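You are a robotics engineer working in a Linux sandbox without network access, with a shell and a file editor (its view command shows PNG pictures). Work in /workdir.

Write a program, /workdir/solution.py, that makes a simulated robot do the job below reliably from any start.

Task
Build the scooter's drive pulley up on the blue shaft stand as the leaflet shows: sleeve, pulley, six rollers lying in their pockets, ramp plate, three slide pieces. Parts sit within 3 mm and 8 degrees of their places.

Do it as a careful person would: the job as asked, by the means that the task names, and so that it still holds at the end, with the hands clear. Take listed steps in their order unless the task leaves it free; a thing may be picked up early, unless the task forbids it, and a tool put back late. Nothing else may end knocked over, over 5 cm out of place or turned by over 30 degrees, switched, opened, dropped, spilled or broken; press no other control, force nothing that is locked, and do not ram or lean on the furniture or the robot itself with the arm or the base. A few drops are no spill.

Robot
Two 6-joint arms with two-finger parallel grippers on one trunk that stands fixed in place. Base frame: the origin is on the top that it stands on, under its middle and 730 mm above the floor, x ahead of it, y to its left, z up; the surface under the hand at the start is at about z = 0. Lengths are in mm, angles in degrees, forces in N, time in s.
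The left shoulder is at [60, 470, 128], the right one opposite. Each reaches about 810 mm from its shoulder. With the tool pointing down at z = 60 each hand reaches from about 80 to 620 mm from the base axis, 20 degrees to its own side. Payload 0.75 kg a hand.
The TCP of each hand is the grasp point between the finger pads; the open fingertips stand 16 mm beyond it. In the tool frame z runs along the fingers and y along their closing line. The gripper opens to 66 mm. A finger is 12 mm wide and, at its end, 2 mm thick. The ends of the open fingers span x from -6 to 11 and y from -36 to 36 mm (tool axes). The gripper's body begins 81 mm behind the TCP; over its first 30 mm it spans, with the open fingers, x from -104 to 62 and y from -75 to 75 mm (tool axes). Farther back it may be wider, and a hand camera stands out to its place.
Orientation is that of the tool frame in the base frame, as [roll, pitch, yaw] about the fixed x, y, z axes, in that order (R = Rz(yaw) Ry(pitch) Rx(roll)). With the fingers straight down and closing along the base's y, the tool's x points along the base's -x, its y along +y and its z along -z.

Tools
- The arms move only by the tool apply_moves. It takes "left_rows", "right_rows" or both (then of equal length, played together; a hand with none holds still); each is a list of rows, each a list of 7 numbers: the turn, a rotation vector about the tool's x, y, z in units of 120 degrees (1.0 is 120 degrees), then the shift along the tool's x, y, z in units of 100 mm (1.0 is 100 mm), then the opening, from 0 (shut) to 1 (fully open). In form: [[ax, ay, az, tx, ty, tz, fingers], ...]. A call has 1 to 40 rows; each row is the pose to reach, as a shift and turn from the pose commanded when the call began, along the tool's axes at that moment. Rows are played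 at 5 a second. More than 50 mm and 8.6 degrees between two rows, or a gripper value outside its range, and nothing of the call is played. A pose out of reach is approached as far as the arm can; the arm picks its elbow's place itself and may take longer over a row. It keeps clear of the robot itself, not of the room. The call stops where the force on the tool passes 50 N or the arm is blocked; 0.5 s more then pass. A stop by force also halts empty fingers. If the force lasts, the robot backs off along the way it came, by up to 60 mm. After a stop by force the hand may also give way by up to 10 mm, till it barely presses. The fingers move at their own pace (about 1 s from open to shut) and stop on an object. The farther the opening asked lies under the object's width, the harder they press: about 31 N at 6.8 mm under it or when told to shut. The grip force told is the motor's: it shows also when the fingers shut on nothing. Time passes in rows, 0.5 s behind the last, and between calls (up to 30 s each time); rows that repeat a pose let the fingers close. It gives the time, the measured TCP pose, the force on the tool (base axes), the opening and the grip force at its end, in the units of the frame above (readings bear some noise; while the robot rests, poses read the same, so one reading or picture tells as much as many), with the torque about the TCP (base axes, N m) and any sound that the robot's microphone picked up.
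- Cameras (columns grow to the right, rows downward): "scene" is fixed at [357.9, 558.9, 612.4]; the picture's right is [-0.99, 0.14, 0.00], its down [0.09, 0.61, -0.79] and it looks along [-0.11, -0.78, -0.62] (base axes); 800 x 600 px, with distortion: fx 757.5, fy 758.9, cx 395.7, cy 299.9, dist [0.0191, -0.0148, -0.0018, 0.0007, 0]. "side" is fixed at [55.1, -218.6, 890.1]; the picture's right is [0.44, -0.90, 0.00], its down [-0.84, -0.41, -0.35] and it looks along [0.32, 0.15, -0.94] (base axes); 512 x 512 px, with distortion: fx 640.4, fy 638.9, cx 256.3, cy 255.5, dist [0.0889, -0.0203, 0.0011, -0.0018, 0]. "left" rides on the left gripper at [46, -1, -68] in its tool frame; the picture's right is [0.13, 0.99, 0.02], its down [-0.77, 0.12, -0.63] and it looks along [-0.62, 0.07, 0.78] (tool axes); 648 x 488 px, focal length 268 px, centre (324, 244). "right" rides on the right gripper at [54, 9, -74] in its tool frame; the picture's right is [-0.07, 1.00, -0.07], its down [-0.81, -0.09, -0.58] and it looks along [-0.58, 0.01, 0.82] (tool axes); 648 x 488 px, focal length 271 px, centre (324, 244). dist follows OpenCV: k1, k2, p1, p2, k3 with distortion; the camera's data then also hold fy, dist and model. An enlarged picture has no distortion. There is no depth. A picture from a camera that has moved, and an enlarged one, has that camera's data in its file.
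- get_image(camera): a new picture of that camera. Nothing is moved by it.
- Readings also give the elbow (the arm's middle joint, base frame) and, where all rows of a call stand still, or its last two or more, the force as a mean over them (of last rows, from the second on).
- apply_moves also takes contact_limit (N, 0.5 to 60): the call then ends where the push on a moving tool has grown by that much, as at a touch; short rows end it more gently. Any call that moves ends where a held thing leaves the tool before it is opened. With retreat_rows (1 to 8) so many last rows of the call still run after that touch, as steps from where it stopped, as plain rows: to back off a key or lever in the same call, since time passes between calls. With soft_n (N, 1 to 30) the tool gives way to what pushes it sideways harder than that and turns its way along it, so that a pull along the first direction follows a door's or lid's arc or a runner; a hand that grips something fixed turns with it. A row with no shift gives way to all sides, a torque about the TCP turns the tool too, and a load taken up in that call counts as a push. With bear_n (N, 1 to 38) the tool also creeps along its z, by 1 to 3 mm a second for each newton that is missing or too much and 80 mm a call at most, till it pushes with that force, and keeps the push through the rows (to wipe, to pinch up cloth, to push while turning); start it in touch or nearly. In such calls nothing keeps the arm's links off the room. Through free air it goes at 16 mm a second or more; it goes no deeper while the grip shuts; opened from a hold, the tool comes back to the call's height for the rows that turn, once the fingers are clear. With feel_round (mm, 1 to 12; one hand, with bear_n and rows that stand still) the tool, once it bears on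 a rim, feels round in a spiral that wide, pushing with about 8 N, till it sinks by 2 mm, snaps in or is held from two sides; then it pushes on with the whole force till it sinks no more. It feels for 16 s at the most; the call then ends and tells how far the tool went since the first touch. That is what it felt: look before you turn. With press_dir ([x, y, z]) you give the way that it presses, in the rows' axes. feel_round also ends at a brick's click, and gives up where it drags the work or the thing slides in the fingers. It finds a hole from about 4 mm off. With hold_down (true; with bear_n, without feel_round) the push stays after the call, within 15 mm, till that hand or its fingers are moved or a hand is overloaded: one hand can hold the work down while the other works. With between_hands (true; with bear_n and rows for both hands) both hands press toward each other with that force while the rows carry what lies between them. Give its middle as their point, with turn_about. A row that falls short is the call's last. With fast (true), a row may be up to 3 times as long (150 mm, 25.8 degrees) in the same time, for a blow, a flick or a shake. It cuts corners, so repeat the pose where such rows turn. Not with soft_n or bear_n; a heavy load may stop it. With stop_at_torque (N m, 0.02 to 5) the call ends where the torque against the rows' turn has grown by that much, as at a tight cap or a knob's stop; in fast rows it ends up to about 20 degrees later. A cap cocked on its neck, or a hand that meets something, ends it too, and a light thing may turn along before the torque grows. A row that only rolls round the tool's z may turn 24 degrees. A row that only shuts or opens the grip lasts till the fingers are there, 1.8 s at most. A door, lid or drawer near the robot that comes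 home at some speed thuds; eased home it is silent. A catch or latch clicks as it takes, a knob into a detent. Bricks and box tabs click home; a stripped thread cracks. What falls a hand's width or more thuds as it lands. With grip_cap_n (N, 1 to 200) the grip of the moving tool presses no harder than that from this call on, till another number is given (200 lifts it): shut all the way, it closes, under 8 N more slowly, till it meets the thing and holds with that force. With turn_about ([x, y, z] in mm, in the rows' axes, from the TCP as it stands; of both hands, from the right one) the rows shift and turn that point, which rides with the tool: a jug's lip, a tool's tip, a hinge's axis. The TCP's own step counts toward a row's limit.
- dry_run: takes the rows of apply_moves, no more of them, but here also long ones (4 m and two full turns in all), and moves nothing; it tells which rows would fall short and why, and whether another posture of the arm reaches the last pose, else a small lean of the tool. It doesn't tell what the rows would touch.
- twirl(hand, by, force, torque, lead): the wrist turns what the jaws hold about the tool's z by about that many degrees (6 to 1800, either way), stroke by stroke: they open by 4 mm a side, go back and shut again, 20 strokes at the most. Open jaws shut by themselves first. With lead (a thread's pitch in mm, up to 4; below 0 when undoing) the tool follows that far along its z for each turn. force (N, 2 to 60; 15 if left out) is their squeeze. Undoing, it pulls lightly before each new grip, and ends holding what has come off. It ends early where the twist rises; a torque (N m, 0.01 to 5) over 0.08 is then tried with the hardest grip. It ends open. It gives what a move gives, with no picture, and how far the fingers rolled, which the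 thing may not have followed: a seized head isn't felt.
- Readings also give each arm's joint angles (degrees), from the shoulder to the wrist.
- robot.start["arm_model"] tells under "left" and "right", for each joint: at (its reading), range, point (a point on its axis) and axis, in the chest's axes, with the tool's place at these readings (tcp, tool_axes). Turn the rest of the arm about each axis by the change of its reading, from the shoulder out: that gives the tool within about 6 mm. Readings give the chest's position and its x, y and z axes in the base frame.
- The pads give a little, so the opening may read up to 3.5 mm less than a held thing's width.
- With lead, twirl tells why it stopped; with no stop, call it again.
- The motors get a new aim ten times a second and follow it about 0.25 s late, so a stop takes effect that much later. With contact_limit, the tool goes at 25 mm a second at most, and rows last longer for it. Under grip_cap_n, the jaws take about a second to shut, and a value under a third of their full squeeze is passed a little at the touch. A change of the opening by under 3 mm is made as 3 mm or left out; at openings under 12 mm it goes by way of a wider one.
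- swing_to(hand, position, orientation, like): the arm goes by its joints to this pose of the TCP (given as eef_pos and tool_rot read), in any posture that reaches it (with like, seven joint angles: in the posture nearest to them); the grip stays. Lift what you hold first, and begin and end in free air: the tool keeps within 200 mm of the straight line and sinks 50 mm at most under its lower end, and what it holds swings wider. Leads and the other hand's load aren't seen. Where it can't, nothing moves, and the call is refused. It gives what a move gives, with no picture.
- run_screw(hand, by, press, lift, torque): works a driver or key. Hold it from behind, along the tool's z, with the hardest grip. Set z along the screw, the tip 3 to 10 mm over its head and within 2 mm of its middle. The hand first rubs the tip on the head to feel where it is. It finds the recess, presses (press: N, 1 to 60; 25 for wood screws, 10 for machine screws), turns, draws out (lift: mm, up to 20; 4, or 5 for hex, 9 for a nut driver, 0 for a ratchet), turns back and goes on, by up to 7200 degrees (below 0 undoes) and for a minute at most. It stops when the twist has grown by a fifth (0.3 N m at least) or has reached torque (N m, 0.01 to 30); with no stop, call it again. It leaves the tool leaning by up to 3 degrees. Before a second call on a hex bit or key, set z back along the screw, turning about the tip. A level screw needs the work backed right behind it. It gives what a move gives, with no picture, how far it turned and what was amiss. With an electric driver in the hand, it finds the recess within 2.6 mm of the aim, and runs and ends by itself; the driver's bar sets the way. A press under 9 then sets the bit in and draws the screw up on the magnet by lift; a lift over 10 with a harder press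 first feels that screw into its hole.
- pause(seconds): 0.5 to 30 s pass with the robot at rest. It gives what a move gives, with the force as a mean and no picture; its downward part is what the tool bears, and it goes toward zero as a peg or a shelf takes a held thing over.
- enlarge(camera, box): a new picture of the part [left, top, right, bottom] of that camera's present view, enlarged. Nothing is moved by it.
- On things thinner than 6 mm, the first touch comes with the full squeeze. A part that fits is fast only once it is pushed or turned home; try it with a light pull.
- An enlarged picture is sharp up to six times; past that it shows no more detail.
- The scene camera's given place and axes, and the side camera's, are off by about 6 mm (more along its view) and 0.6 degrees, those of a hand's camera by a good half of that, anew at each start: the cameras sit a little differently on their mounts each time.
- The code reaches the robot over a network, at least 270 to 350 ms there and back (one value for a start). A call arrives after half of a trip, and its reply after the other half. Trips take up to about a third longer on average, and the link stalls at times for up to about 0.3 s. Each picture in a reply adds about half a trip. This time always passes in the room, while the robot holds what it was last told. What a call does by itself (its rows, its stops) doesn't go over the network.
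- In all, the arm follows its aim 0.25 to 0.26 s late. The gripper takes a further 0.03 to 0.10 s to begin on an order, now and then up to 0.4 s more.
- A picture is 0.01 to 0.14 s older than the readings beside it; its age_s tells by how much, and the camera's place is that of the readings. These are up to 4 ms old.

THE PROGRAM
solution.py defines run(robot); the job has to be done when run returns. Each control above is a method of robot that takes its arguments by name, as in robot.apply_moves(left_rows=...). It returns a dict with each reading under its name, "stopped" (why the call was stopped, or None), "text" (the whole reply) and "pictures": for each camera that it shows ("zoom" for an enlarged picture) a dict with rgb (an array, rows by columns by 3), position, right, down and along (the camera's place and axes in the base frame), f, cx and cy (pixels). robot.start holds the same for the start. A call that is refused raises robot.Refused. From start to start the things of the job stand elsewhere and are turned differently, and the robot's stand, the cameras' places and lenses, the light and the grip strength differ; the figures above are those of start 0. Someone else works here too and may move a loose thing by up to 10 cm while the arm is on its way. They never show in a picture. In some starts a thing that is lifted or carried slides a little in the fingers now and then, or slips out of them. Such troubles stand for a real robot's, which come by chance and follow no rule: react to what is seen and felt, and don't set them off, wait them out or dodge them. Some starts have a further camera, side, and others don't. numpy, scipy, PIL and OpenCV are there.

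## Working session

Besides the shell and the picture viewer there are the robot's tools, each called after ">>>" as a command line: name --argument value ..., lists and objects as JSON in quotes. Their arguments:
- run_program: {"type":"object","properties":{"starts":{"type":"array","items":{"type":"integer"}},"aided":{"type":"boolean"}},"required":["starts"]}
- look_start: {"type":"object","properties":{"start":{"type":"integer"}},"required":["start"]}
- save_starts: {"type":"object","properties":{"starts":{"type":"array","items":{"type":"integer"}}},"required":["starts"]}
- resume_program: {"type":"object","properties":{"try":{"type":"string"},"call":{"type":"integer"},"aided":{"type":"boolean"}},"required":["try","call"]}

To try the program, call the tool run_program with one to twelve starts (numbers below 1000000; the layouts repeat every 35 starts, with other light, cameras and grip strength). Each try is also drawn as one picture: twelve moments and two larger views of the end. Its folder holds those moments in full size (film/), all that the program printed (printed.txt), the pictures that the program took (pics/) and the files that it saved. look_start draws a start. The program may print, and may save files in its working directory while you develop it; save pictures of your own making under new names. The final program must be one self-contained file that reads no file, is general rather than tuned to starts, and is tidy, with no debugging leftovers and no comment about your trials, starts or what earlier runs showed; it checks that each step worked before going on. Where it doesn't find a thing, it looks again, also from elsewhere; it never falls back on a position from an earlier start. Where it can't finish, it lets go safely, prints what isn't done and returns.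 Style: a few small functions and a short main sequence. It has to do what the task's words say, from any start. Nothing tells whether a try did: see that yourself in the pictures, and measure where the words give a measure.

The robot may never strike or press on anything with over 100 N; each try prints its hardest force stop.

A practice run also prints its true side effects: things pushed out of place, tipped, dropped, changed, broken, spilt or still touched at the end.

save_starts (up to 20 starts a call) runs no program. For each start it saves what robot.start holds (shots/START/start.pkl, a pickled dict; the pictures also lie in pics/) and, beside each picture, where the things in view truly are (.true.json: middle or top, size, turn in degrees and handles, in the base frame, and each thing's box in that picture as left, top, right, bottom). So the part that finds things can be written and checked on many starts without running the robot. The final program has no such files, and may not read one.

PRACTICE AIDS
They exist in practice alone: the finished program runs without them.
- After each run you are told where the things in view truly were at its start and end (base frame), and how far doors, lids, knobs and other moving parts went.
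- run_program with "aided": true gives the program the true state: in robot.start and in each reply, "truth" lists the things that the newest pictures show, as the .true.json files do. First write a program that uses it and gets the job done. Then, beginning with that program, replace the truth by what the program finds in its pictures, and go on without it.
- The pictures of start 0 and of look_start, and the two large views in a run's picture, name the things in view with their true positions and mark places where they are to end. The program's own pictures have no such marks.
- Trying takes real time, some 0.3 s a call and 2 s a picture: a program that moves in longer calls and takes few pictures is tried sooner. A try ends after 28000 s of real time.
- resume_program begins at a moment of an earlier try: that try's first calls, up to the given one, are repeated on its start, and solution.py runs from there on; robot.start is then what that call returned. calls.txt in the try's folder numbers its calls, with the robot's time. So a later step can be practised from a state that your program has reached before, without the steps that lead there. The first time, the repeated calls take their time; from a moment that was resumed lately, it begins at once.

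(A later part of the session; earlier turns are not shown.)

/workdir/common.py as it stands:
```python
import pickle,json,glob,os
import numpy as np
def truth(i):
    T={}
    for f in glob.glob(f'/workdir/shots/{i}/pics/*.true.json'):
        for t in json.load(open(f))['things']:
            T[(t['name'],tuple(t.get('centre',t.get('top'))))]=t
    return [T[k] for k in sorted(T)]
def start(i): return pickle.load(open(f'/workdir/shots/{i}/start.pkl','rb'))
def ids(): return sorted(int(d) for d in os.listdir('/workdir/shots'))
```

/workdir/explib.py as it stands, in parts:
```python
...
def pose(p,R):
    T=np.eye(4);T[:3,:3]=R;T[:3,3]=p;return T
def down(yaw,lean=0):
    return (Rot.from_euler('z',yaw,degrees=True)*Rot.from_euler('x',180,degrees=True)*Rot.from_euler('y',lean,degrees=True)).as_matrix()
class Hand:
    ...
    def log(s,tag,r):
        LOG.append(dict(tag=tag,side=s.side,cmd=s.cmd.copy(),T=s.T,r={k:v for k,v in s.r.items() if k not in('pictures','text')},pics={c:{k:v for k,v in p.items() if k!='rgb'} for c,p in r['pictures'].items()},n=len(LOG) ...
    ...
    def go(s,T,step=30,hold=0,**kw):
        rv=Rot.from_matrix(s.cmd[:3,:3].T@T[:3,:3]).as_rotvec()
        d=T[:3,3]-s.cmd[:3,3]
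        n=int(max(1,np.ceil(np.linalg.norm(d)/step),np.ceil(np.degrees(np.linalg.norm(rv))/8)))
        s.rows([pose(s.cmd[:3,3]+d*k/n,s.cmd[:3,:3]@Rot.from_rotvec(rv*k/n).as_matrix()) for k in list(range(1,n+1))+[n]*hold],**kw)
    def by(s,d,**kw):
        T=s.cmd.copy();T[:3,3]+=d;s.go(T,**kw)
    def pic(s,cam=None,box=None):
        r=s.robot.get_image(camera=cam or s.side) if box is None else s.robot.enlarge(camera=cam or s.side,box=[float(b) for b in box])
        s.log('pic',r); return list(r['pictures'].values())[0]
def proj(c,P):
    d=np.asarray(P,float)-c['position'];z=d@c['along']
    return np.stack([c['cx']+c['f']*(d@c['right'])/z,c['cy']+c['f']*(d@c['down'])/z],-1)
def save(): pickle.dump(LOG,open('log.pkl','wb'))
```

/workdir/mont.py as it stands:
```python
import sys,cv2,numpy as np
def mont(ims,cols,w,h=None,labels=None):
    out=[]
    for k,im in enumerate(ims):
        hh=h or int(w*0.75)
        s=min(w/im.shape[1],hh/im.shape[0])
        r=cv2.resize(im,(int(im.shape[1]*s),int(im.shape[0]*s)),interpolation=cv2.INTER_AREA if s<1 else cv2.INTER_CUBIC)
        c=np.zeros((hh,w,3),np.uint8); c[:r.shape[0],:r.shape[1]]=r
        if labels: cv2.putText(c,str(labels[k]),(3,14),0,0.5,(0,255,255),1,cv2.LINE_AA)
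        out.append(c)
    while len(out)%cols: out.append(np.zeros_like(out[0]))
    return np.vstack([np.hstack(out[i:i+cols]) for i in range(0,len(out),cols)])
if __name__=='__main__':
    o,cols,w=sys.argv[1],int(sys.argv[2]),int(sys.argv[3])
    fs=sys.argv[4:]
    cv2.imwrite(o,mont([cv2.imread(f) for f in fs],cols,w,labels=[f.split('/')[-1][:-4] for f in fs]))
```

```bash
cd /workdir; python3 -c "import matplotlib" ; cat > kin.py <<'E'
import numpy as np
from scipy.spatial.transform import Rotation as Rot
J=[0,1,3,4,5,6]
class Kin:
    def __init__(s,start,side):
        m=start['arm_model'][side]; c=np.array(start['chest position'])
        s.q0=np.array(m['at'])[J]; s.pt=np.array(m['point'])[J]+c; s.ax=np.array(m['axis'])[J]; s.ax/=np.linalg.norm(s.ax,axis=1)[:,None]
        s.T0=np.eye(4); s.T0[:3,:3]=Rot.from_matrix(np.array(m['tool_axes']).T).as_matrix(); s.T0[:3,3]=np.array(m['tcp'])+c
    def fk(s,q):
        T=np.eye(4); W=[];P=[]
        for a,p,d in zip(s.ax,s.pt,np.radians(q-s.q0)):
            W.append(T[:3,:3]@a);P.append(T[:3,:3]@p+T[:3,3])
            A=np.eye(4);A[:3,:3]=Rot.from_rotvec(a*d).as_matrix();A[:3,3]=p-A[:3,:3]@p;T=T@A
        T=T@s.T0;W=np.array(W)
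        return T,np.vstack([np.cross(W,T[:3,3]-np.array(P)).T,W.T])
    def ik(s,G,q):
        q=np.array(q,float)
        for _ in range(20):
            T,Jc=s.fk(q)
            e=np.r_[G[:3,3]-T[:3,3],Rot.from_matrix(G[:3,:3]@T[:3,:3].T).as_rotvec()]
            d=np.degrees(np.linalg.solve(Jc,e));q+=d
            if abs(d).max()<1e-4:break
        return q
E
cat > plot.py <<'E'
import cv2,numpy as np
COL=[(200,0,0),(0,140,0),(0,0,220),(0,140,200),(160,0,160),(120,120,0),(0,0,0)]
def plot(series,w=600,h=260,title='',line=True):
    im=np.full((h,w,3),255,np.uint8)
    S=[(np.arange(len(s)),np.asarray(s,float)) if np.ndim(s)==1 else (np.asarray(s[0],float),np.asarray(s[1],float)) for s in series]
    x0,x1=min(s[0].min() for s in S),max(s[0].max() for s in S);y0,y1=min(s[1].min() for s in S),max(s[1].max() for s in S)
    for k in range(5):
        y=int(h-15-(h-35)*k/4);cv2.line(im,(50,y),(w,y),(225,225,225));cv2.putText(im,'%.2f'%(y0+(y1-y0)*k/4),(0,y+3),0,.36,(0,0,0))
    cv2.putText(im,'%.2f'%x0,(50,h-2),0,.36,(0,0,0));cv2.putText(im,'%.2f'%x1,(w-50,h-2),0,.36,(0,0,0))
    for k,(x,y) in enumerate(S):
        p=np.c_[50+(x-x0)/(x1-x0+1e-9)*(w-60),h-15-(y-y0)/(y1-y0+1e-9)*(h-35)].astype(np.int32)
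        if line: cv2.polylines(im,[p],False,COL[k%7],1,cv2.LINE_AA)
        for q in p: cv2.circle(im,tuple(map(int,q)),2,COL[k%7],-1)
    cv2.putText(im,title,(60,13),0,.45,(0,0,0))
    return im
E
cat > /tmp/a.py <<'E'
import sys; sys.path.insert(0,'/workdir')
from common import *; from kin import *; from plot import *; from mont import mont
L=pickle.load(open('runs/004_start0/log.pkl','rb')); K=Kin(start(0),'left')
qr=np.array([l['r']['left_joint angles'] for l in L])[:,J]
qc=np.array([K.ik(l['cmd'],q) for l,q in zip(L,qr)]); qm=np.array([K.ik(l['T'],q) for l,q in zip(L,qr)])
print((qm-qr).mean(0),(qm-qr).std(0))
pc=np.array([l['cmd'][:3,3] for l in L]);pm=np.array([l['T'][:3,3] for l in L]);F=np.array([l['r']['left_force'] for l in L])
ims=[plot([pc[:,i],pm[:,i]],title='xyz'[i]) for i in range(3)]+[plot([qc[:,i],qm[:,i],qr[:,i]],title='q%d'%i) for i in range(6)]+[plot([F[:,i]],title='F') for i in range(3)]
cv2.imwrite('v/a.png',mont(ims,3,600,260))
E
python3 /tmp/a.py
```

```text
[ 0.01382357  0.01580547 -0.02979848 -0.02526134  0.01318187  0.01652727] [0.02731583 0.04441331 0.06740065 0.02932981 0.06013279 0.05962245]Traceback (most recent call last):
  File "<string>", line 1, in <module>
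    import matplotlib
ModuleNotFoundError: No module named 'matplotlib'
```

View /workdir/v/a.png

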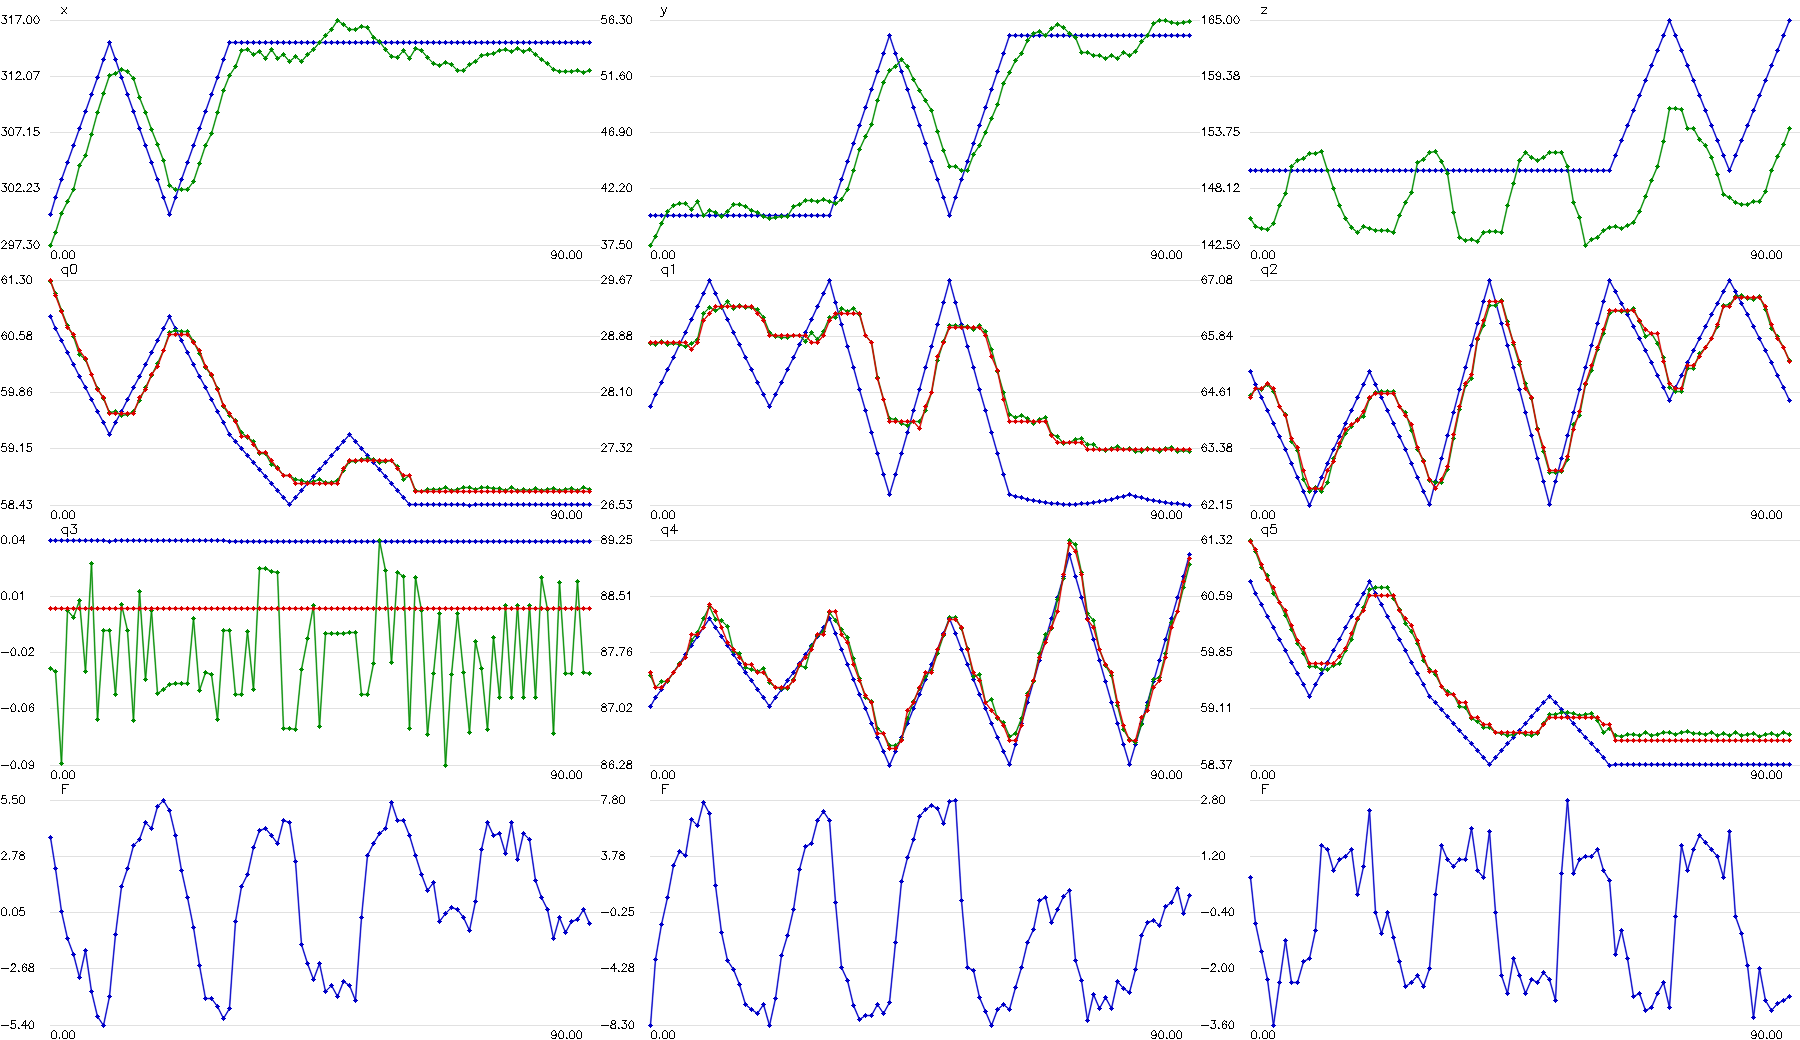

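```bash
cd /workdir; cat >> /tmp/a.py <<'E'
np.set_printoptions(precision=3,suppress=True,linewidth=200)
a=lambda p:np.degrees(np.arctan2(470-p[:,1],p[:,0]-60))
print(np.diff(a(pm))[:45]);print((a(pm)-a(pc))[:45])
E
python3 /tmp/a.py
cat explib.py > solution.py; cat >> solution.py <<'E'
def zoom(H,cam,P,r):
    c=H.robot.start['pictures'][cam]; u=proj(c,P); k=r*c['f']/np.linalg.norm(P-c['position'])
    h,w=c['rgb'].shape[:2]
    try: return H.pic(cam,[max(0,u[0]-k),max(0,u[1]-k),min(w,u[0]+k),min(h,u[1]+k)])
    except H.robot.Refused as e: print('ref',e)
def run(robot):
    t0=time.time()
    L=Hand(robot,'left');R=Hand(robot,'right')
    R.go(pose([300,-400,200],down(180)))
    for H in (L,R):
        for yaw in (180,135,90,225,270):
            a=np.radians(yaw)
            for z in (100,170):
                H.go(pose([301+15*np.cos(a),-51+15*np.sin(a),z],down(yaw)),hold=2); H.pic()
                if z==100 and yaw in(180,90):
                    zoom(H,'scene',H.T[:3,3]+[0,0,30],70)
        for yaw in (180,120,240):
            a=np.radians(yaw)
            H.go(pose([273,101,110],down(yaw)),hold=2); H.pic()
        H.go(pose([330,-130,150],down(180)),hold=2)
        for o in (0.5,0.3,0,1):
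            H.open=o;H.by([0,0,0],hold=5);H.pic();H.pic(box=[216,110,432,272])
            if o==0.3: zoom(H,'scene',H.T[:3,3]+[0,0,80],130)
        H.go(pose([300,400 if H is L else -400,200],down(180)))
    print(time.time()-t0)
    save()
E
```

```text
[ 0.01382357  0.01580547 -0.02979848 -0.02526134  0.01318187  0.01652727] [0.02731583 0.04441331 0.06740065 0.02932981 0.06013279 0.05962245]
[-0.151 -0.235 -0.158 -0.14  -0.224 -0.081 -0.162 -0.225 -0.106 -0.172 -0.008 -0.022 -0.003  0.025  0.169  0.141  0.167  0.142  0.158  0.233  0.025 -0.006  0.    -0.116 -0.163 -0.178 -0.11  -0.174
 -0.201 -0.118 -0.074 -0.156 -0.057 -0.055 -0.127 -0.006 -0.139 -0.04  -0.131 -0.001 -0.058  0.004 -0.024  0.027 -0.005]
[ 0.415  0.416  0.333  0.326  0.337  0.264  0.333  0.321  0.245  0.288  0.263  0.107 -0.064 -0.216 -0.341 -0.322 -0.331 -0.314 -0.324 -0.317 -0.236 -0.059  0.087  0.238  0.272  0.26   0.231  0.27
  0.245  0.192  0.223  0.237  0.169  0.201  0.236  0.199  0.283  0.235  0.285  0.246  0.338  0.187  0.099 -0.016 -0.079]
```

>>> run_program --starts '[0]'

```text
start 0: the program ran to its end; ended at 125 s after 87 calls; force stops 0; side effects: none; picture: runs/005_start0/film.png
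truly, at the start (base frame, mm): blue shaft stand middle [301.0, -51.0, 39.0], turned -99.0 degrees; steel sleeve middle [423.0, -76.0, 26.0], turned 135.0 degrees; drive pulley middle [273.0, 101.0, 29.0], turned 112.0 degrees; gold ramp plate middle [377.0, -226.0, 14.0], turned 96.0 degrees; red roller middle [251.0, -168.0, 17.0], turned 172.0 degrees; red roller middle [252.0, -196.0, 17.0], turned 166.0 degrees; red roller middle [437.0, 38.0, 17.0], turned 47.0 degrees; red roller middle [216.0, -151.0, 17.0], turned 159.0 degrees; red roller middle [189.0, -193.0, 17.0], turned 157.0 degrees; red roller middle [379.0, -141.0, 17.0], turned -61.0 degrees; black slide piece middle [416.0, -132.0, 19.0], turned 161.0 degrees; black slide piece middle [245.0, -240.0, 19.0], turned 98.0 degrees; black slide piece middle [153.0, -263.0, 19.0], turned 65.0 degrees; pulley parts board middle [304.0, -66.0, 10.0], turned -98.0 degrees; pulley leaflet middle [578.0, -59.0, 133.0], turned -94.0 degrees
truly, at the end (base frame, mm): blue shaft stand middle [359.0, -34.0, 39.0], turned -87.0 degrees; steel sleeve middle [454.0, -21.0, 25.0], turned 129.0 degrees; drive pulley middle [326.0, 173.0, 29.0], turned 60.0 degrees; gold ramp plate middle [392.0, -165.0, 14.0], turned 90.0 degrees; red roller middle [272.0, -93.0, 18.0], turned -14.0 degrees; red roller middle [270.0, -121.0, 18.0], turned -21.0 degrees; red roller middle [480.0, 90.0, 18.0], turned 40.0 degrees; red roller middle [240.0, -73.0, 18.0], turned 152.0 degrees; red roller middle [206.0, -110.0, 18.0], turned -30.0 degrees; red roller middle [424.0, -117.0, 17.0], turned -63.0 degrees; black slide piece middle [441.0, -76.0, 19.0], turned 155.0 degrees; black slide piece middle [259.0, -164.0,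 19.0], turned 92.0 degrees; black slide piece middle [165.0, -177.0, 19.0], turned 59.0 degrees; pulley leaflet middle [592.0, -63.0, 133.0], turned -97.0 degrees; pulley parts board middle [337.0, 2.0, 10.0], turned -104.0 degrees
139.94153952598572
```

```bash
cd /workdir; cat runs/005_start0/printed.txt; python3 -c "
import pickle,numpy as np
np.set_printoptions(precision=1,suppress=True,linewidth=200)
for l in pickle.load(open('runs/005_start0/log.pkl','rb')):
    s=l['side']
    if l['tag']=='move':print(l['n'],s,l['cmd'][:3,3],l['T'][:3,3],l['r'][s+'_tool_rot'],l['r'][s+'_force'],l['r'][s+'_joint angles'][-1],l['r'][s+'_gripper_width'],l['r']['time'])
"
```

```text
139.94153952598572
1 right [ 300. -400.  200.] [ 300.5 -398.5  201. ] [179.9, 0.1, -179.8] [3.1, 1.9, 1.5] 16.3 65.9 1.7
2 left [286. -51. 100.] [288.4 -48.5 101.1] [179.4, -0.2, 180.0] [-4.3, 10.6, -2.2] 66.1 65.9 4.3
5 left [286. -51. 170.] [288.6 -48.7 137.7] [179.6, -0.1, 180.0] [-0.8, 3.0, 0.5] 66.2 65.9 6.7
7 left [290.4 -40.4 100. ] [287.1 -41.1  57.9] [179.6, -0.7, 135.2] [4.2, -10.9, -0.2] 21.3 65.9 9.6
9 left [290.4 -40.4 170. ] [286.5 -39.6 139.5] [179.9, 0.1, 135.2] [-4.5, 10.3, -3.8] 21.2 65.9 11.9
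11 left [301. -36. 100.] [298.4 -36.6  57.5] [-179.6, -0.6, 90.1] [5.0, -11.1, 0.6] -25.1 65.9 14.8
14 left [301. -36. 170.] [297.8 -35.4 140.2] [-180.0, -0.1, 90.1] [-5.1, 10.9, -3.8] -25.2 65.9 17.6
16 left [290.4 -61.6 100. ] [292.5 -59.5  69. ] [-180.0, 0.1, -135.1] [-0.7, 1.4, 0.0] 111.2 65.9 22.7
18 left [290.4 -61.6 170. ] [291.4 -57.1 116.1] [-179.9, 0.1, -135.0] [-0.7, 3.3, 0.1] 111.2 65.9 24.6
20 left [301. -66. 100.] [298.4 -66.9  48.3] [-179.8, -0.3, -90.5] [-0.2, 0.5, 1.4] 155.5 65.9 27.5
22 left [301. -66. 170.] [297.2 -64.8  84.8] [-179.9, 0.0, -90.5] [-1.9, 2.8, 0.1] 155.5 65.9 29.2
24 left [273. 101. 110.] [257.4  80.9  41.2] [-176.5, 0.9, 178.8] [-4.4, -13.1, 14.6] 60.8 64.5 33.3
26 left [273. 101. 110.] [254.6  86.1  34.1] [-179.0, 2.4, 118.6] [-5.5, -7.4, 9.8] 0.7 64.7 36.6
28 left [273. 101. 110.] [271.1 101.6  27.2] [-179.5, -0.4, -120.6] [-1.1, 1.7, 0.5] 119.4 65.9 41.4
30 left [ 330. -130.  150.] [314.5 -64.1  53.6] [179.8, 0.0, -163.8] [-2.2, 3.9, 0.3] 80.7 65.9 44.2
31 left [ 330. -130.  150.] [314.5 -64.6  43.6] [179.5, -0.1, -163.9] [2.6, -6.1, -0.9] 80.6 33.0 46.6
34 left [ 330. -130.  150.] [314.5 -64.5  54. ] [179.9, 0.0, -163.9] [-1.9, 2.4, 0.6] 80.6 19.9 49.8
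38 left [ 330. -130.  150.] [314.7 -64.9  54. ] [-179.9, 0.0, -163.9] [0.5, 0.7, -0.2] 80.6 0.0 53.6
41 left [ 330. -130.  150.] [314.9 -64.7  54.3] [-180.0, 0.1, -163.9] [-1.0, 1.4, 1.0] 80.6 65.5 57.4
44 left [300. 400. 200.] [169.4 362.6  93.9] [-178.8, 0.2, -164.3] [2.2, -4.1, 1.1] 59.4 65.5 62.6
45 right [286. -51. 100.] [287.2 -53.8  99.1] [-179.4, 0.3, -179.8] [-3.3, -5.7, -1.0] 61.4 65.9 66.4
48 right [286. -51. 170.] [287.2 -52.1 157.8] [-178.2, -0.4, -179.7] [-0.4, -0.2, -2.7] 61.4 65.9 69.2
50 right [290.4 -40.4 100. ] [294.8 -39.4 103.4] [179.6, 0.5, 135.1] [0.8, 0.6, 2.3] 106.5 65.9 72.1
52 right [290.4 -40.4 170. ] [292.2 -42.2 157.2] [-178.4, 1.1, 135.2] [0.2, -0.2, -2.9] 106.5 65.9 74.4
54 right [301. -36. 100.] [300.2 -33.7 103.6] [179.3, -0.2, 90.6] [-0.5, 0.8, 1.6] 150.8 65.9 77.3
57 right [301. -36. 170.] [299.3 -35.7 159.8] [-179.8, 1.7, 90.6] [-0.9, -1.1, -2.9] 150.8 65.9 80.1
59 right [290.4 -61.6 100. ] [289.8 -60.8  91.8] [-179.2, -0.5, -135.2] [3.0, 5.8, -0.5] 16.3 65.9 85.2
61 right [290.4 -61.6 170. ] [288.4 -60.9 159.5] [-179.0, -1.1, -135.1] [-0.4, -0.3, -2.6] 16.1 65.9 87.5
63 right [301. -66. 100.] [301.3 -64.2 102.7] [-179.3, 0.0, -89.9] [-0.2, 0.2, 1.5] -30.4 65.9 90.3
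65 right [301. -66. 170.] [299.1 -66.9 155.8] [179.6, -1.7, -89.9] [0.5, -0.8, -2.7] -30.5 65.9 92.6
67 right [273. 101. 110.] [282.5  56.9 122.1] [-179.3, 0.3, -157.4] [-2.5, -6.7, -0.6] 44.5 65.9 96.0
69 right [273. 101. 110.] [282.3  57.3 121.9] [-179.7, 0.8, 142.7] [-0.6, -1.7, 1.0] 104.4 65.9 99.2
71 right [273. 101. 110.] [282.9  57.9 109.9] [-179.6, -1.4, -98.0] [2.2, 5.5, -0.8] -14.9 65.9 104.0
73 right [ 330. -130.  150.] [ 422.5 -132.1  156.3] [-179.5, -0.7, -156.9] [6.1, 6.3, 1.2] 19.9 65.9 107.6
74 right [ 330. -130.  150.] [ 422.7 -132.4  156.2] [-179.4, -0.6, -157.2] [5.3, 5.1, 0.6] 20.2 33.0 110.0
77 right [ 330. -130.  150.] [ 422.1 -133.   156.8] [-179.4, -0.7, -157.4] [5.9, 5.7, 2.2] 20.5 19.9 113.2
81 right [ 330. -130.  150.] [ 422.2 -132.8  156.5] [-179.4, -0.6, -157.4] [6.7, 5.3, 1.5] 20.5 0.0 116.9
84 right [ 330. -130.  150.] [ 421.5 -133.7  156.6] [-179.3, -0.9, -157.4] [2.3, 1.5, -0.1] 20.5 65.9 120.7
87 right [ 300. -400.  200.] [ 494.8 -392.9  208.7] [179.6, -0.6, -157.7] [-4.4, -0.7, -2.9] -12.4 65.9 124.5
```

View /workdir/runs/005_start0/film.png

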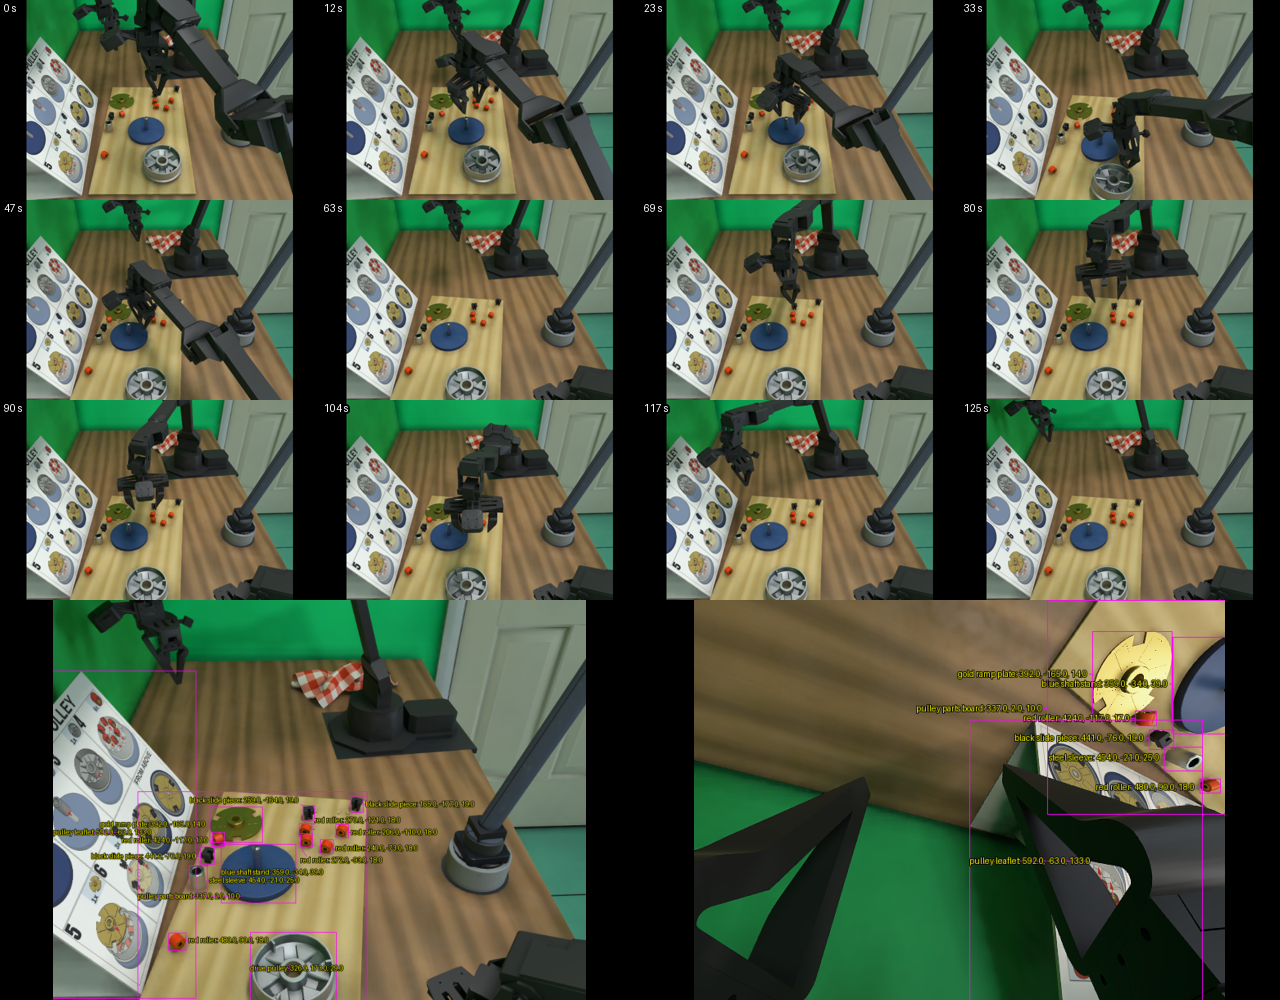

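```bash
cd /workdir; P=runs/005_start0/pics; ls $P | grep png | tr '\n' ' '; python3 mont.py v/a.png 3 648 $P/003_*.png $P/004_*.png $P/013_*.png $P/046*.png $P/047*.png $P/056*.png $P/078*.png $P/079*.png $P/083*.png
```

```text
000_left.png 000_right.png 000_scene.png 000_side.png 003_left.png 004_zoom.png 007_left.png 009_left.png 012_left.png 014_left.png 015_zoom.png 018_left.png 021_left.png 023_left.png 025_left.png 028_left.png 031_left.png 033_left.png 036_left.png 040_left.png 041_zoom.png 043_left.png 044_zoom.png 045_zoom.png 048_left.png 049_zoom.png 051_left.png 052_zoom.png 056_right.png 057_zoom.png 060_right.png 062_right.png 065_right.png 067_right.png 068_zoom.png 071_right.png 074_right.png 076_right.png 079_right.png 081_right.png 084_right.png 086_right.png 089_right.png 093_right.png 094_zoom.png 096_right.png 097_zoom.png 098_zoom.png 101_right.png 102_zoom.png 104_right.png 105_zoom.png [ WARN:0@0.030] global loadsave.cpp:275 findDecoder imread_('runs/005_start0/pics/013_*.png'): can't open/read file: check file path/integrity
[ WARN:0@0.030] global loadsave.cpp:275 findDecoder imread_('runs/005_start0/pics/046*.png'): can't open/read file: check file path/integrity
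[ WARN:0@0.030] global loadsave.cpp:275 findDecoder imread_('runs/005_start0/pics/047*.png'): can't open/read file: check file path/integrity
[ WARN:0@0.039] global loadsave.cpp:275 findDecoder imread_('runs/005_start0/pics/078*.png'): can't open/read file: check file path/integrity
[ WARN:0@0.048] global loadsave.cpp:275 findDecoder imread_('runs/005_start0/pics/083*.png'): can't open/read file: check file path/integrity
Traceback (most recent call last):
  File "/workdir/mont.py", line 16, in <module>
    cv2.imwrite(o,mont([cv2.imread(f) for f in fs],cols,w,labels=[f.split('/')[-1][:-4] for f in fs]))
                  ~~~~^^^^^^^^^^^^^^^^^^^^^^^^^^^^^^^^^^^^^^^^^^^^^^^^^^^^^^^^^^^^^^^^^^^^^^^^^^^^^^^
  File "/workdir/mont.py", line 6, in mont
    s=min(w/im.shape[1],hh/im.shape[0])
            ^^^^^^^^
AttributeError: 'NoneType' object has no attribute 'shape'
```

View /workdir/v/a.png

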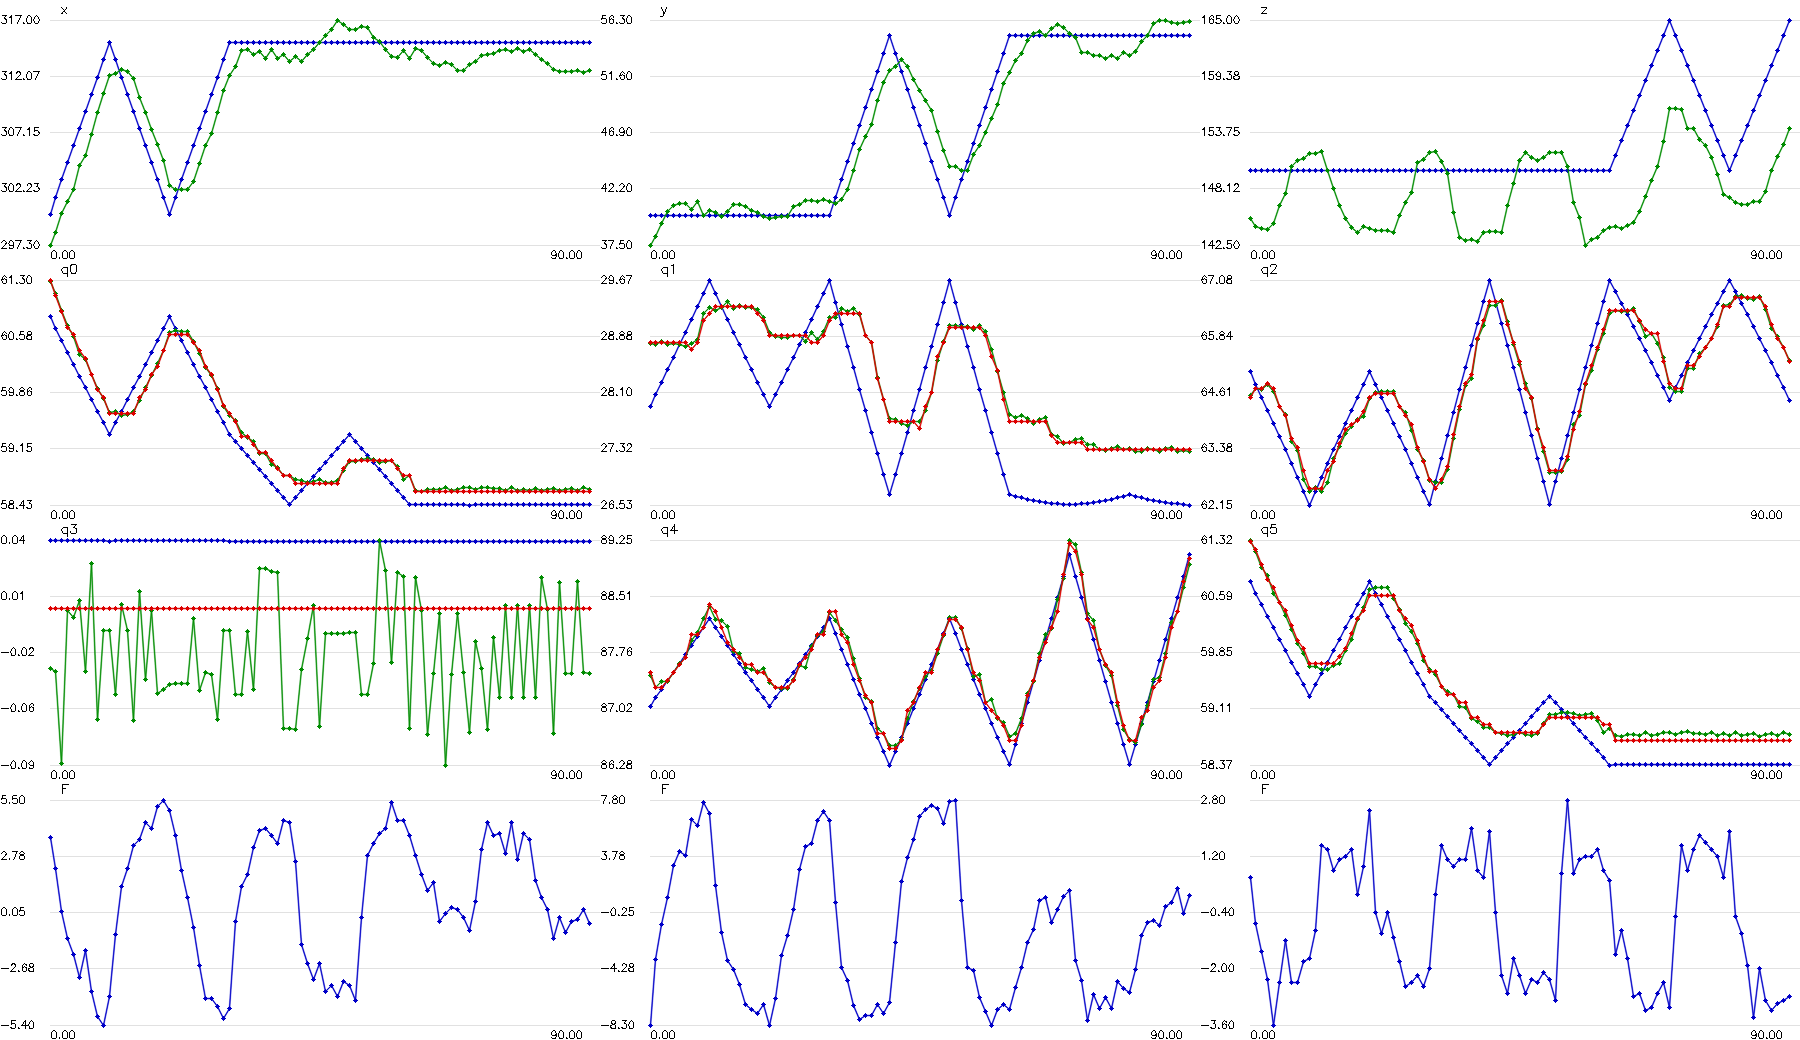

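```bash
cd /workdir; P=runs/005_start0/pics; head -12 runs/005_start0/calls.txt; python3 mont.py v/a.png 3 648 $P/003_*.png $P/004_*.png $P/015_*.png $P/056*.png $P/068*.png $P/098*.png $P/096*.png $P/097*.png $P/044*.png
```

```text
1 1.7 s apply_moves
2 4.3 s apply_moves
3 4.6 s get_image
4 5.1 s enlarge
5 6.7 s apply_moves
6 7.0 s get_image
7 9.6 s apply_moves
8 9.9 s get_image
9 11.9 s apply_moves
10 12.2 s get_image
11 14.8 s apply_moves
12 15.1 s get_image
```

View /workdir/v/a.png

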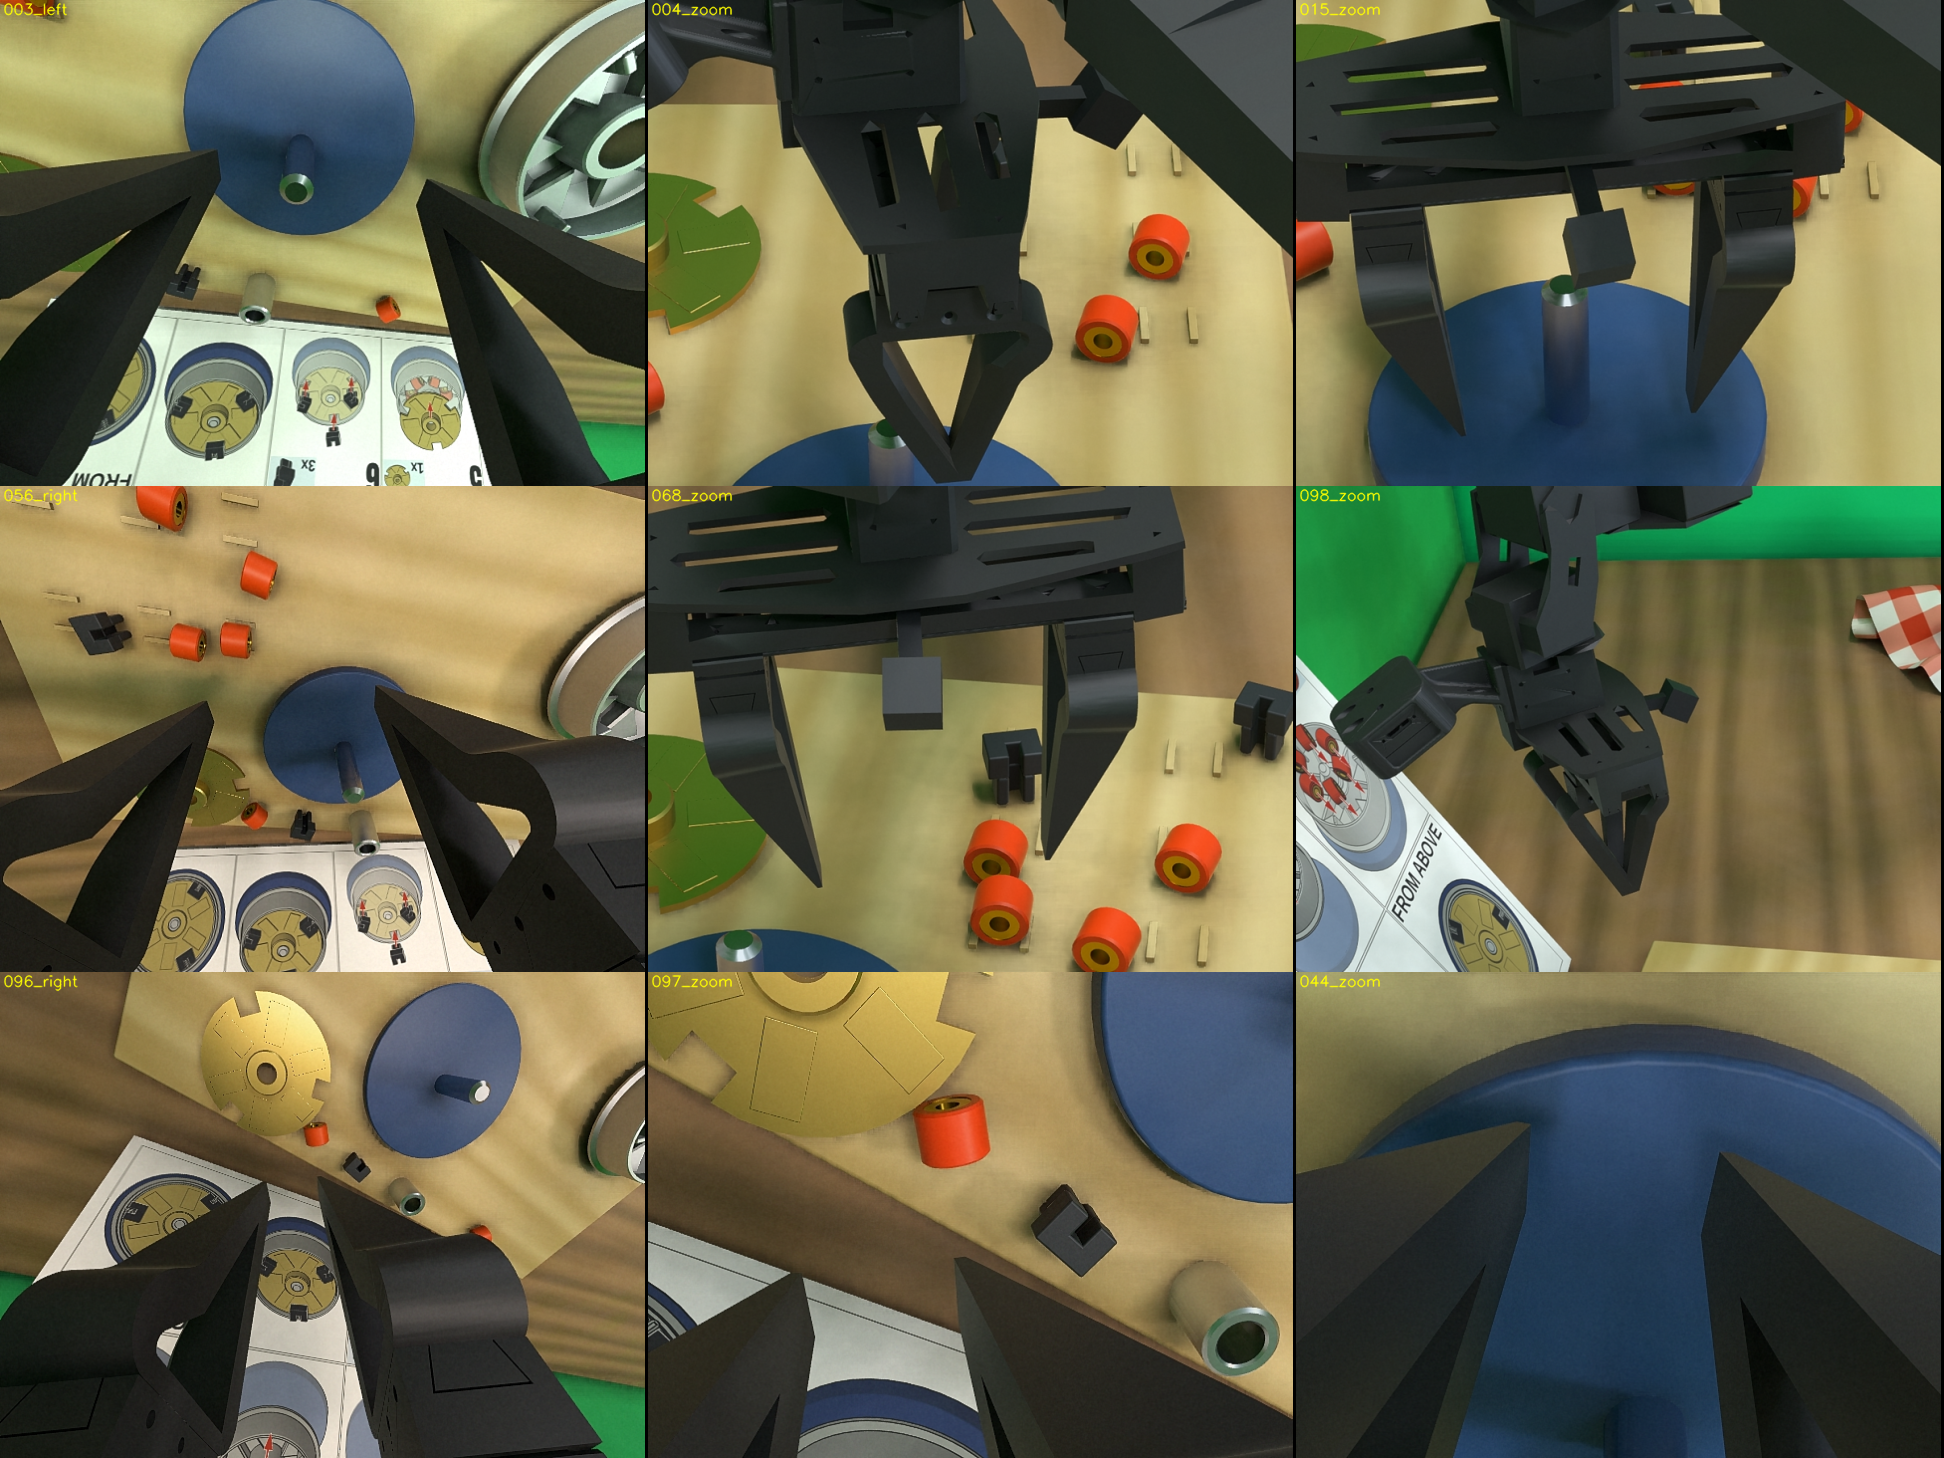

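```bash
cd /workdir; cat > /tmp/a.py <<'E'
import sys; sys.path.insert(0,'/workdir')
from common import *
from collections import defaultdict
from scipy.spatial.transform import Rotation as Rot
np.set_printoptions(precision=2,suppress=True,linewidth=200)
D=defaultdict(list);M=[]
for i in range(35):
    T=truth(i); b=[t for t in T if 'board' in t['name']][0]; s=b['size'][0]/480
    for t in T: D[t['name']].append(np.array(t['size'])/s)
    S=start(i)
    for h in ('left','right'):
        R=Rot.from_euler('xyz',S[h+'_tool_rot'],degrees=True).as_matrix();c=S['pictures'][h]
        M.append(np.r_[R.T@(c['position']-S[h+'_eef_pos']),np.degrees(np.arcsin(R.T@c['along']))[:2],np.degrees(np.arcsin(R.T@c['right']))[0],c['f'],c['cx'],c['cy']])
    if i<6: print([ (p['rgb'].shape,p['f']) for p in S['pictures'].values()],S['arm_model']['left']['point'][1],S['chest position'])
for k,v in D.items(): print(k,np.mean(v,0),np.std(v,0))
M=np.array(M);print(M.mean(0),M.std(0),M.min(0),M.max(0),sep='\n')
m=start(0)['arm_model']['right'];p=np.array(m['point']);print(np.linalg.norm(np.diff(np.r_[p,[m['tcp']]],axis=0),axis=1))
E
python3 /tmp/a.py; python3 -c "
import cv2,numpy as np
from mont import mont
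P='runs/005_start0/pics/';Q='runs/003_start0/pics/'
a=cv2.imread(P+'068_zoom.png');b=cv2.imread(Q+'008_zoom.png');c=cv2.imread(Q+'011_zoom.png');d=cv2.imread(Q+'010_zoom.png');e=cv2.imread(Q+'006_zoom.png')
g=lambda x:(255*(x/255.)**.55).astype(np.uint8)
cv2.imwrite('v/a.png',mont([g(a[290:400,395:505]),g(a[230:345,700:800]),g(b[290:420,220:340]),g(c[310:460,220:400]),g(e[210:330,370:480]),g(d)],3,500,450))"
```

```text
[((600, 800, 3), 757.5), ((488, 648, 3), 271.2), ((488, 648, 3), 268.1), ((512, 512, 3), 640.4)] [60.0, 470.0, 0.0] [-0.0, 0.1, 127.9]
[((600, 800, 3), 803.7), ((488, 648, 3), 266.9), ((488, 648, 3), 300.6), ((512, 512, 3), 590.0)] [60.0, 470.0, 0.0] [-0.2, -0.2, 127.7]
[((600, 800, 3), 735.3), ((488, 648, 3), 311.2), ((488, 648, 3), 260.9), ((512, 512, 3), 697.9)] [60.0, 470.0, 0.0] [-0.1, 0.0, 127.9]
[((600, 800, 3), 836.4), ((488, 648, 3), 265.5), ((488, 648, 3), 327.9), ((512, 512, 3), 619.0)] [60.0, 470.0, 0.0] [-0.0, -0.2, 128.0]
[((600, 800, 3), 820.0), ((488, 648, 3), 300.2), ((488, 648, 3), 269.7), ((512, 512, 3), 569.8)] [60.0, 470.0, 0.0] [0.1, 0.2, 128.1]
[((600, 800, 3), 820.6), ((488, 648, 3), 304.0), ((488, 648, 3), 296.4), ((512, 512, 3), 535.0)] [60.0, 470.0, 0.0] [0.1, 0.2, 128.1]
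black slide piece [14.41 19.25 22.14] [0.25 0.27 0.31]
blue shaft stand [119.03 119.03  61.43] [0.32 0.32 0.28]
drive pulley [110.45 110.45  42.3 ] [0.29 0.29 0.29]
gold ramp plate [92.46 93.09 12.44] [0.31 0.28 0.28]
pulley leaflet [420.61 193.28 265.39] [9.39 4.31 5.92]
pulley parts board [480.   278.38  19.25] [0.   0.31 0.27]
red roller [18.79 18.79 14.41] [0.33 0.33 0.25]
steel sleeve [23.08 23.08 34.6 ] [0.32 0.32 0.27]
[ 49.9    0.58 -70.35 -35.17   0.13   0.06 293.96 324.   244.  ]
[ 3.52  5.69  1.98  2.86  3.11  5.   20.83  0.    0.  ]
[ 43.49 -10.   -73.7  -39.71  -5.61  -9.67 259.   324.   244.  ]
[ 56.51  10.65 -66.82 -30.02   5.66   9.19 328.6  324.   244.  ]
[ 48.     0.   305.87 200.1   99.95 104.83  94.92]
```

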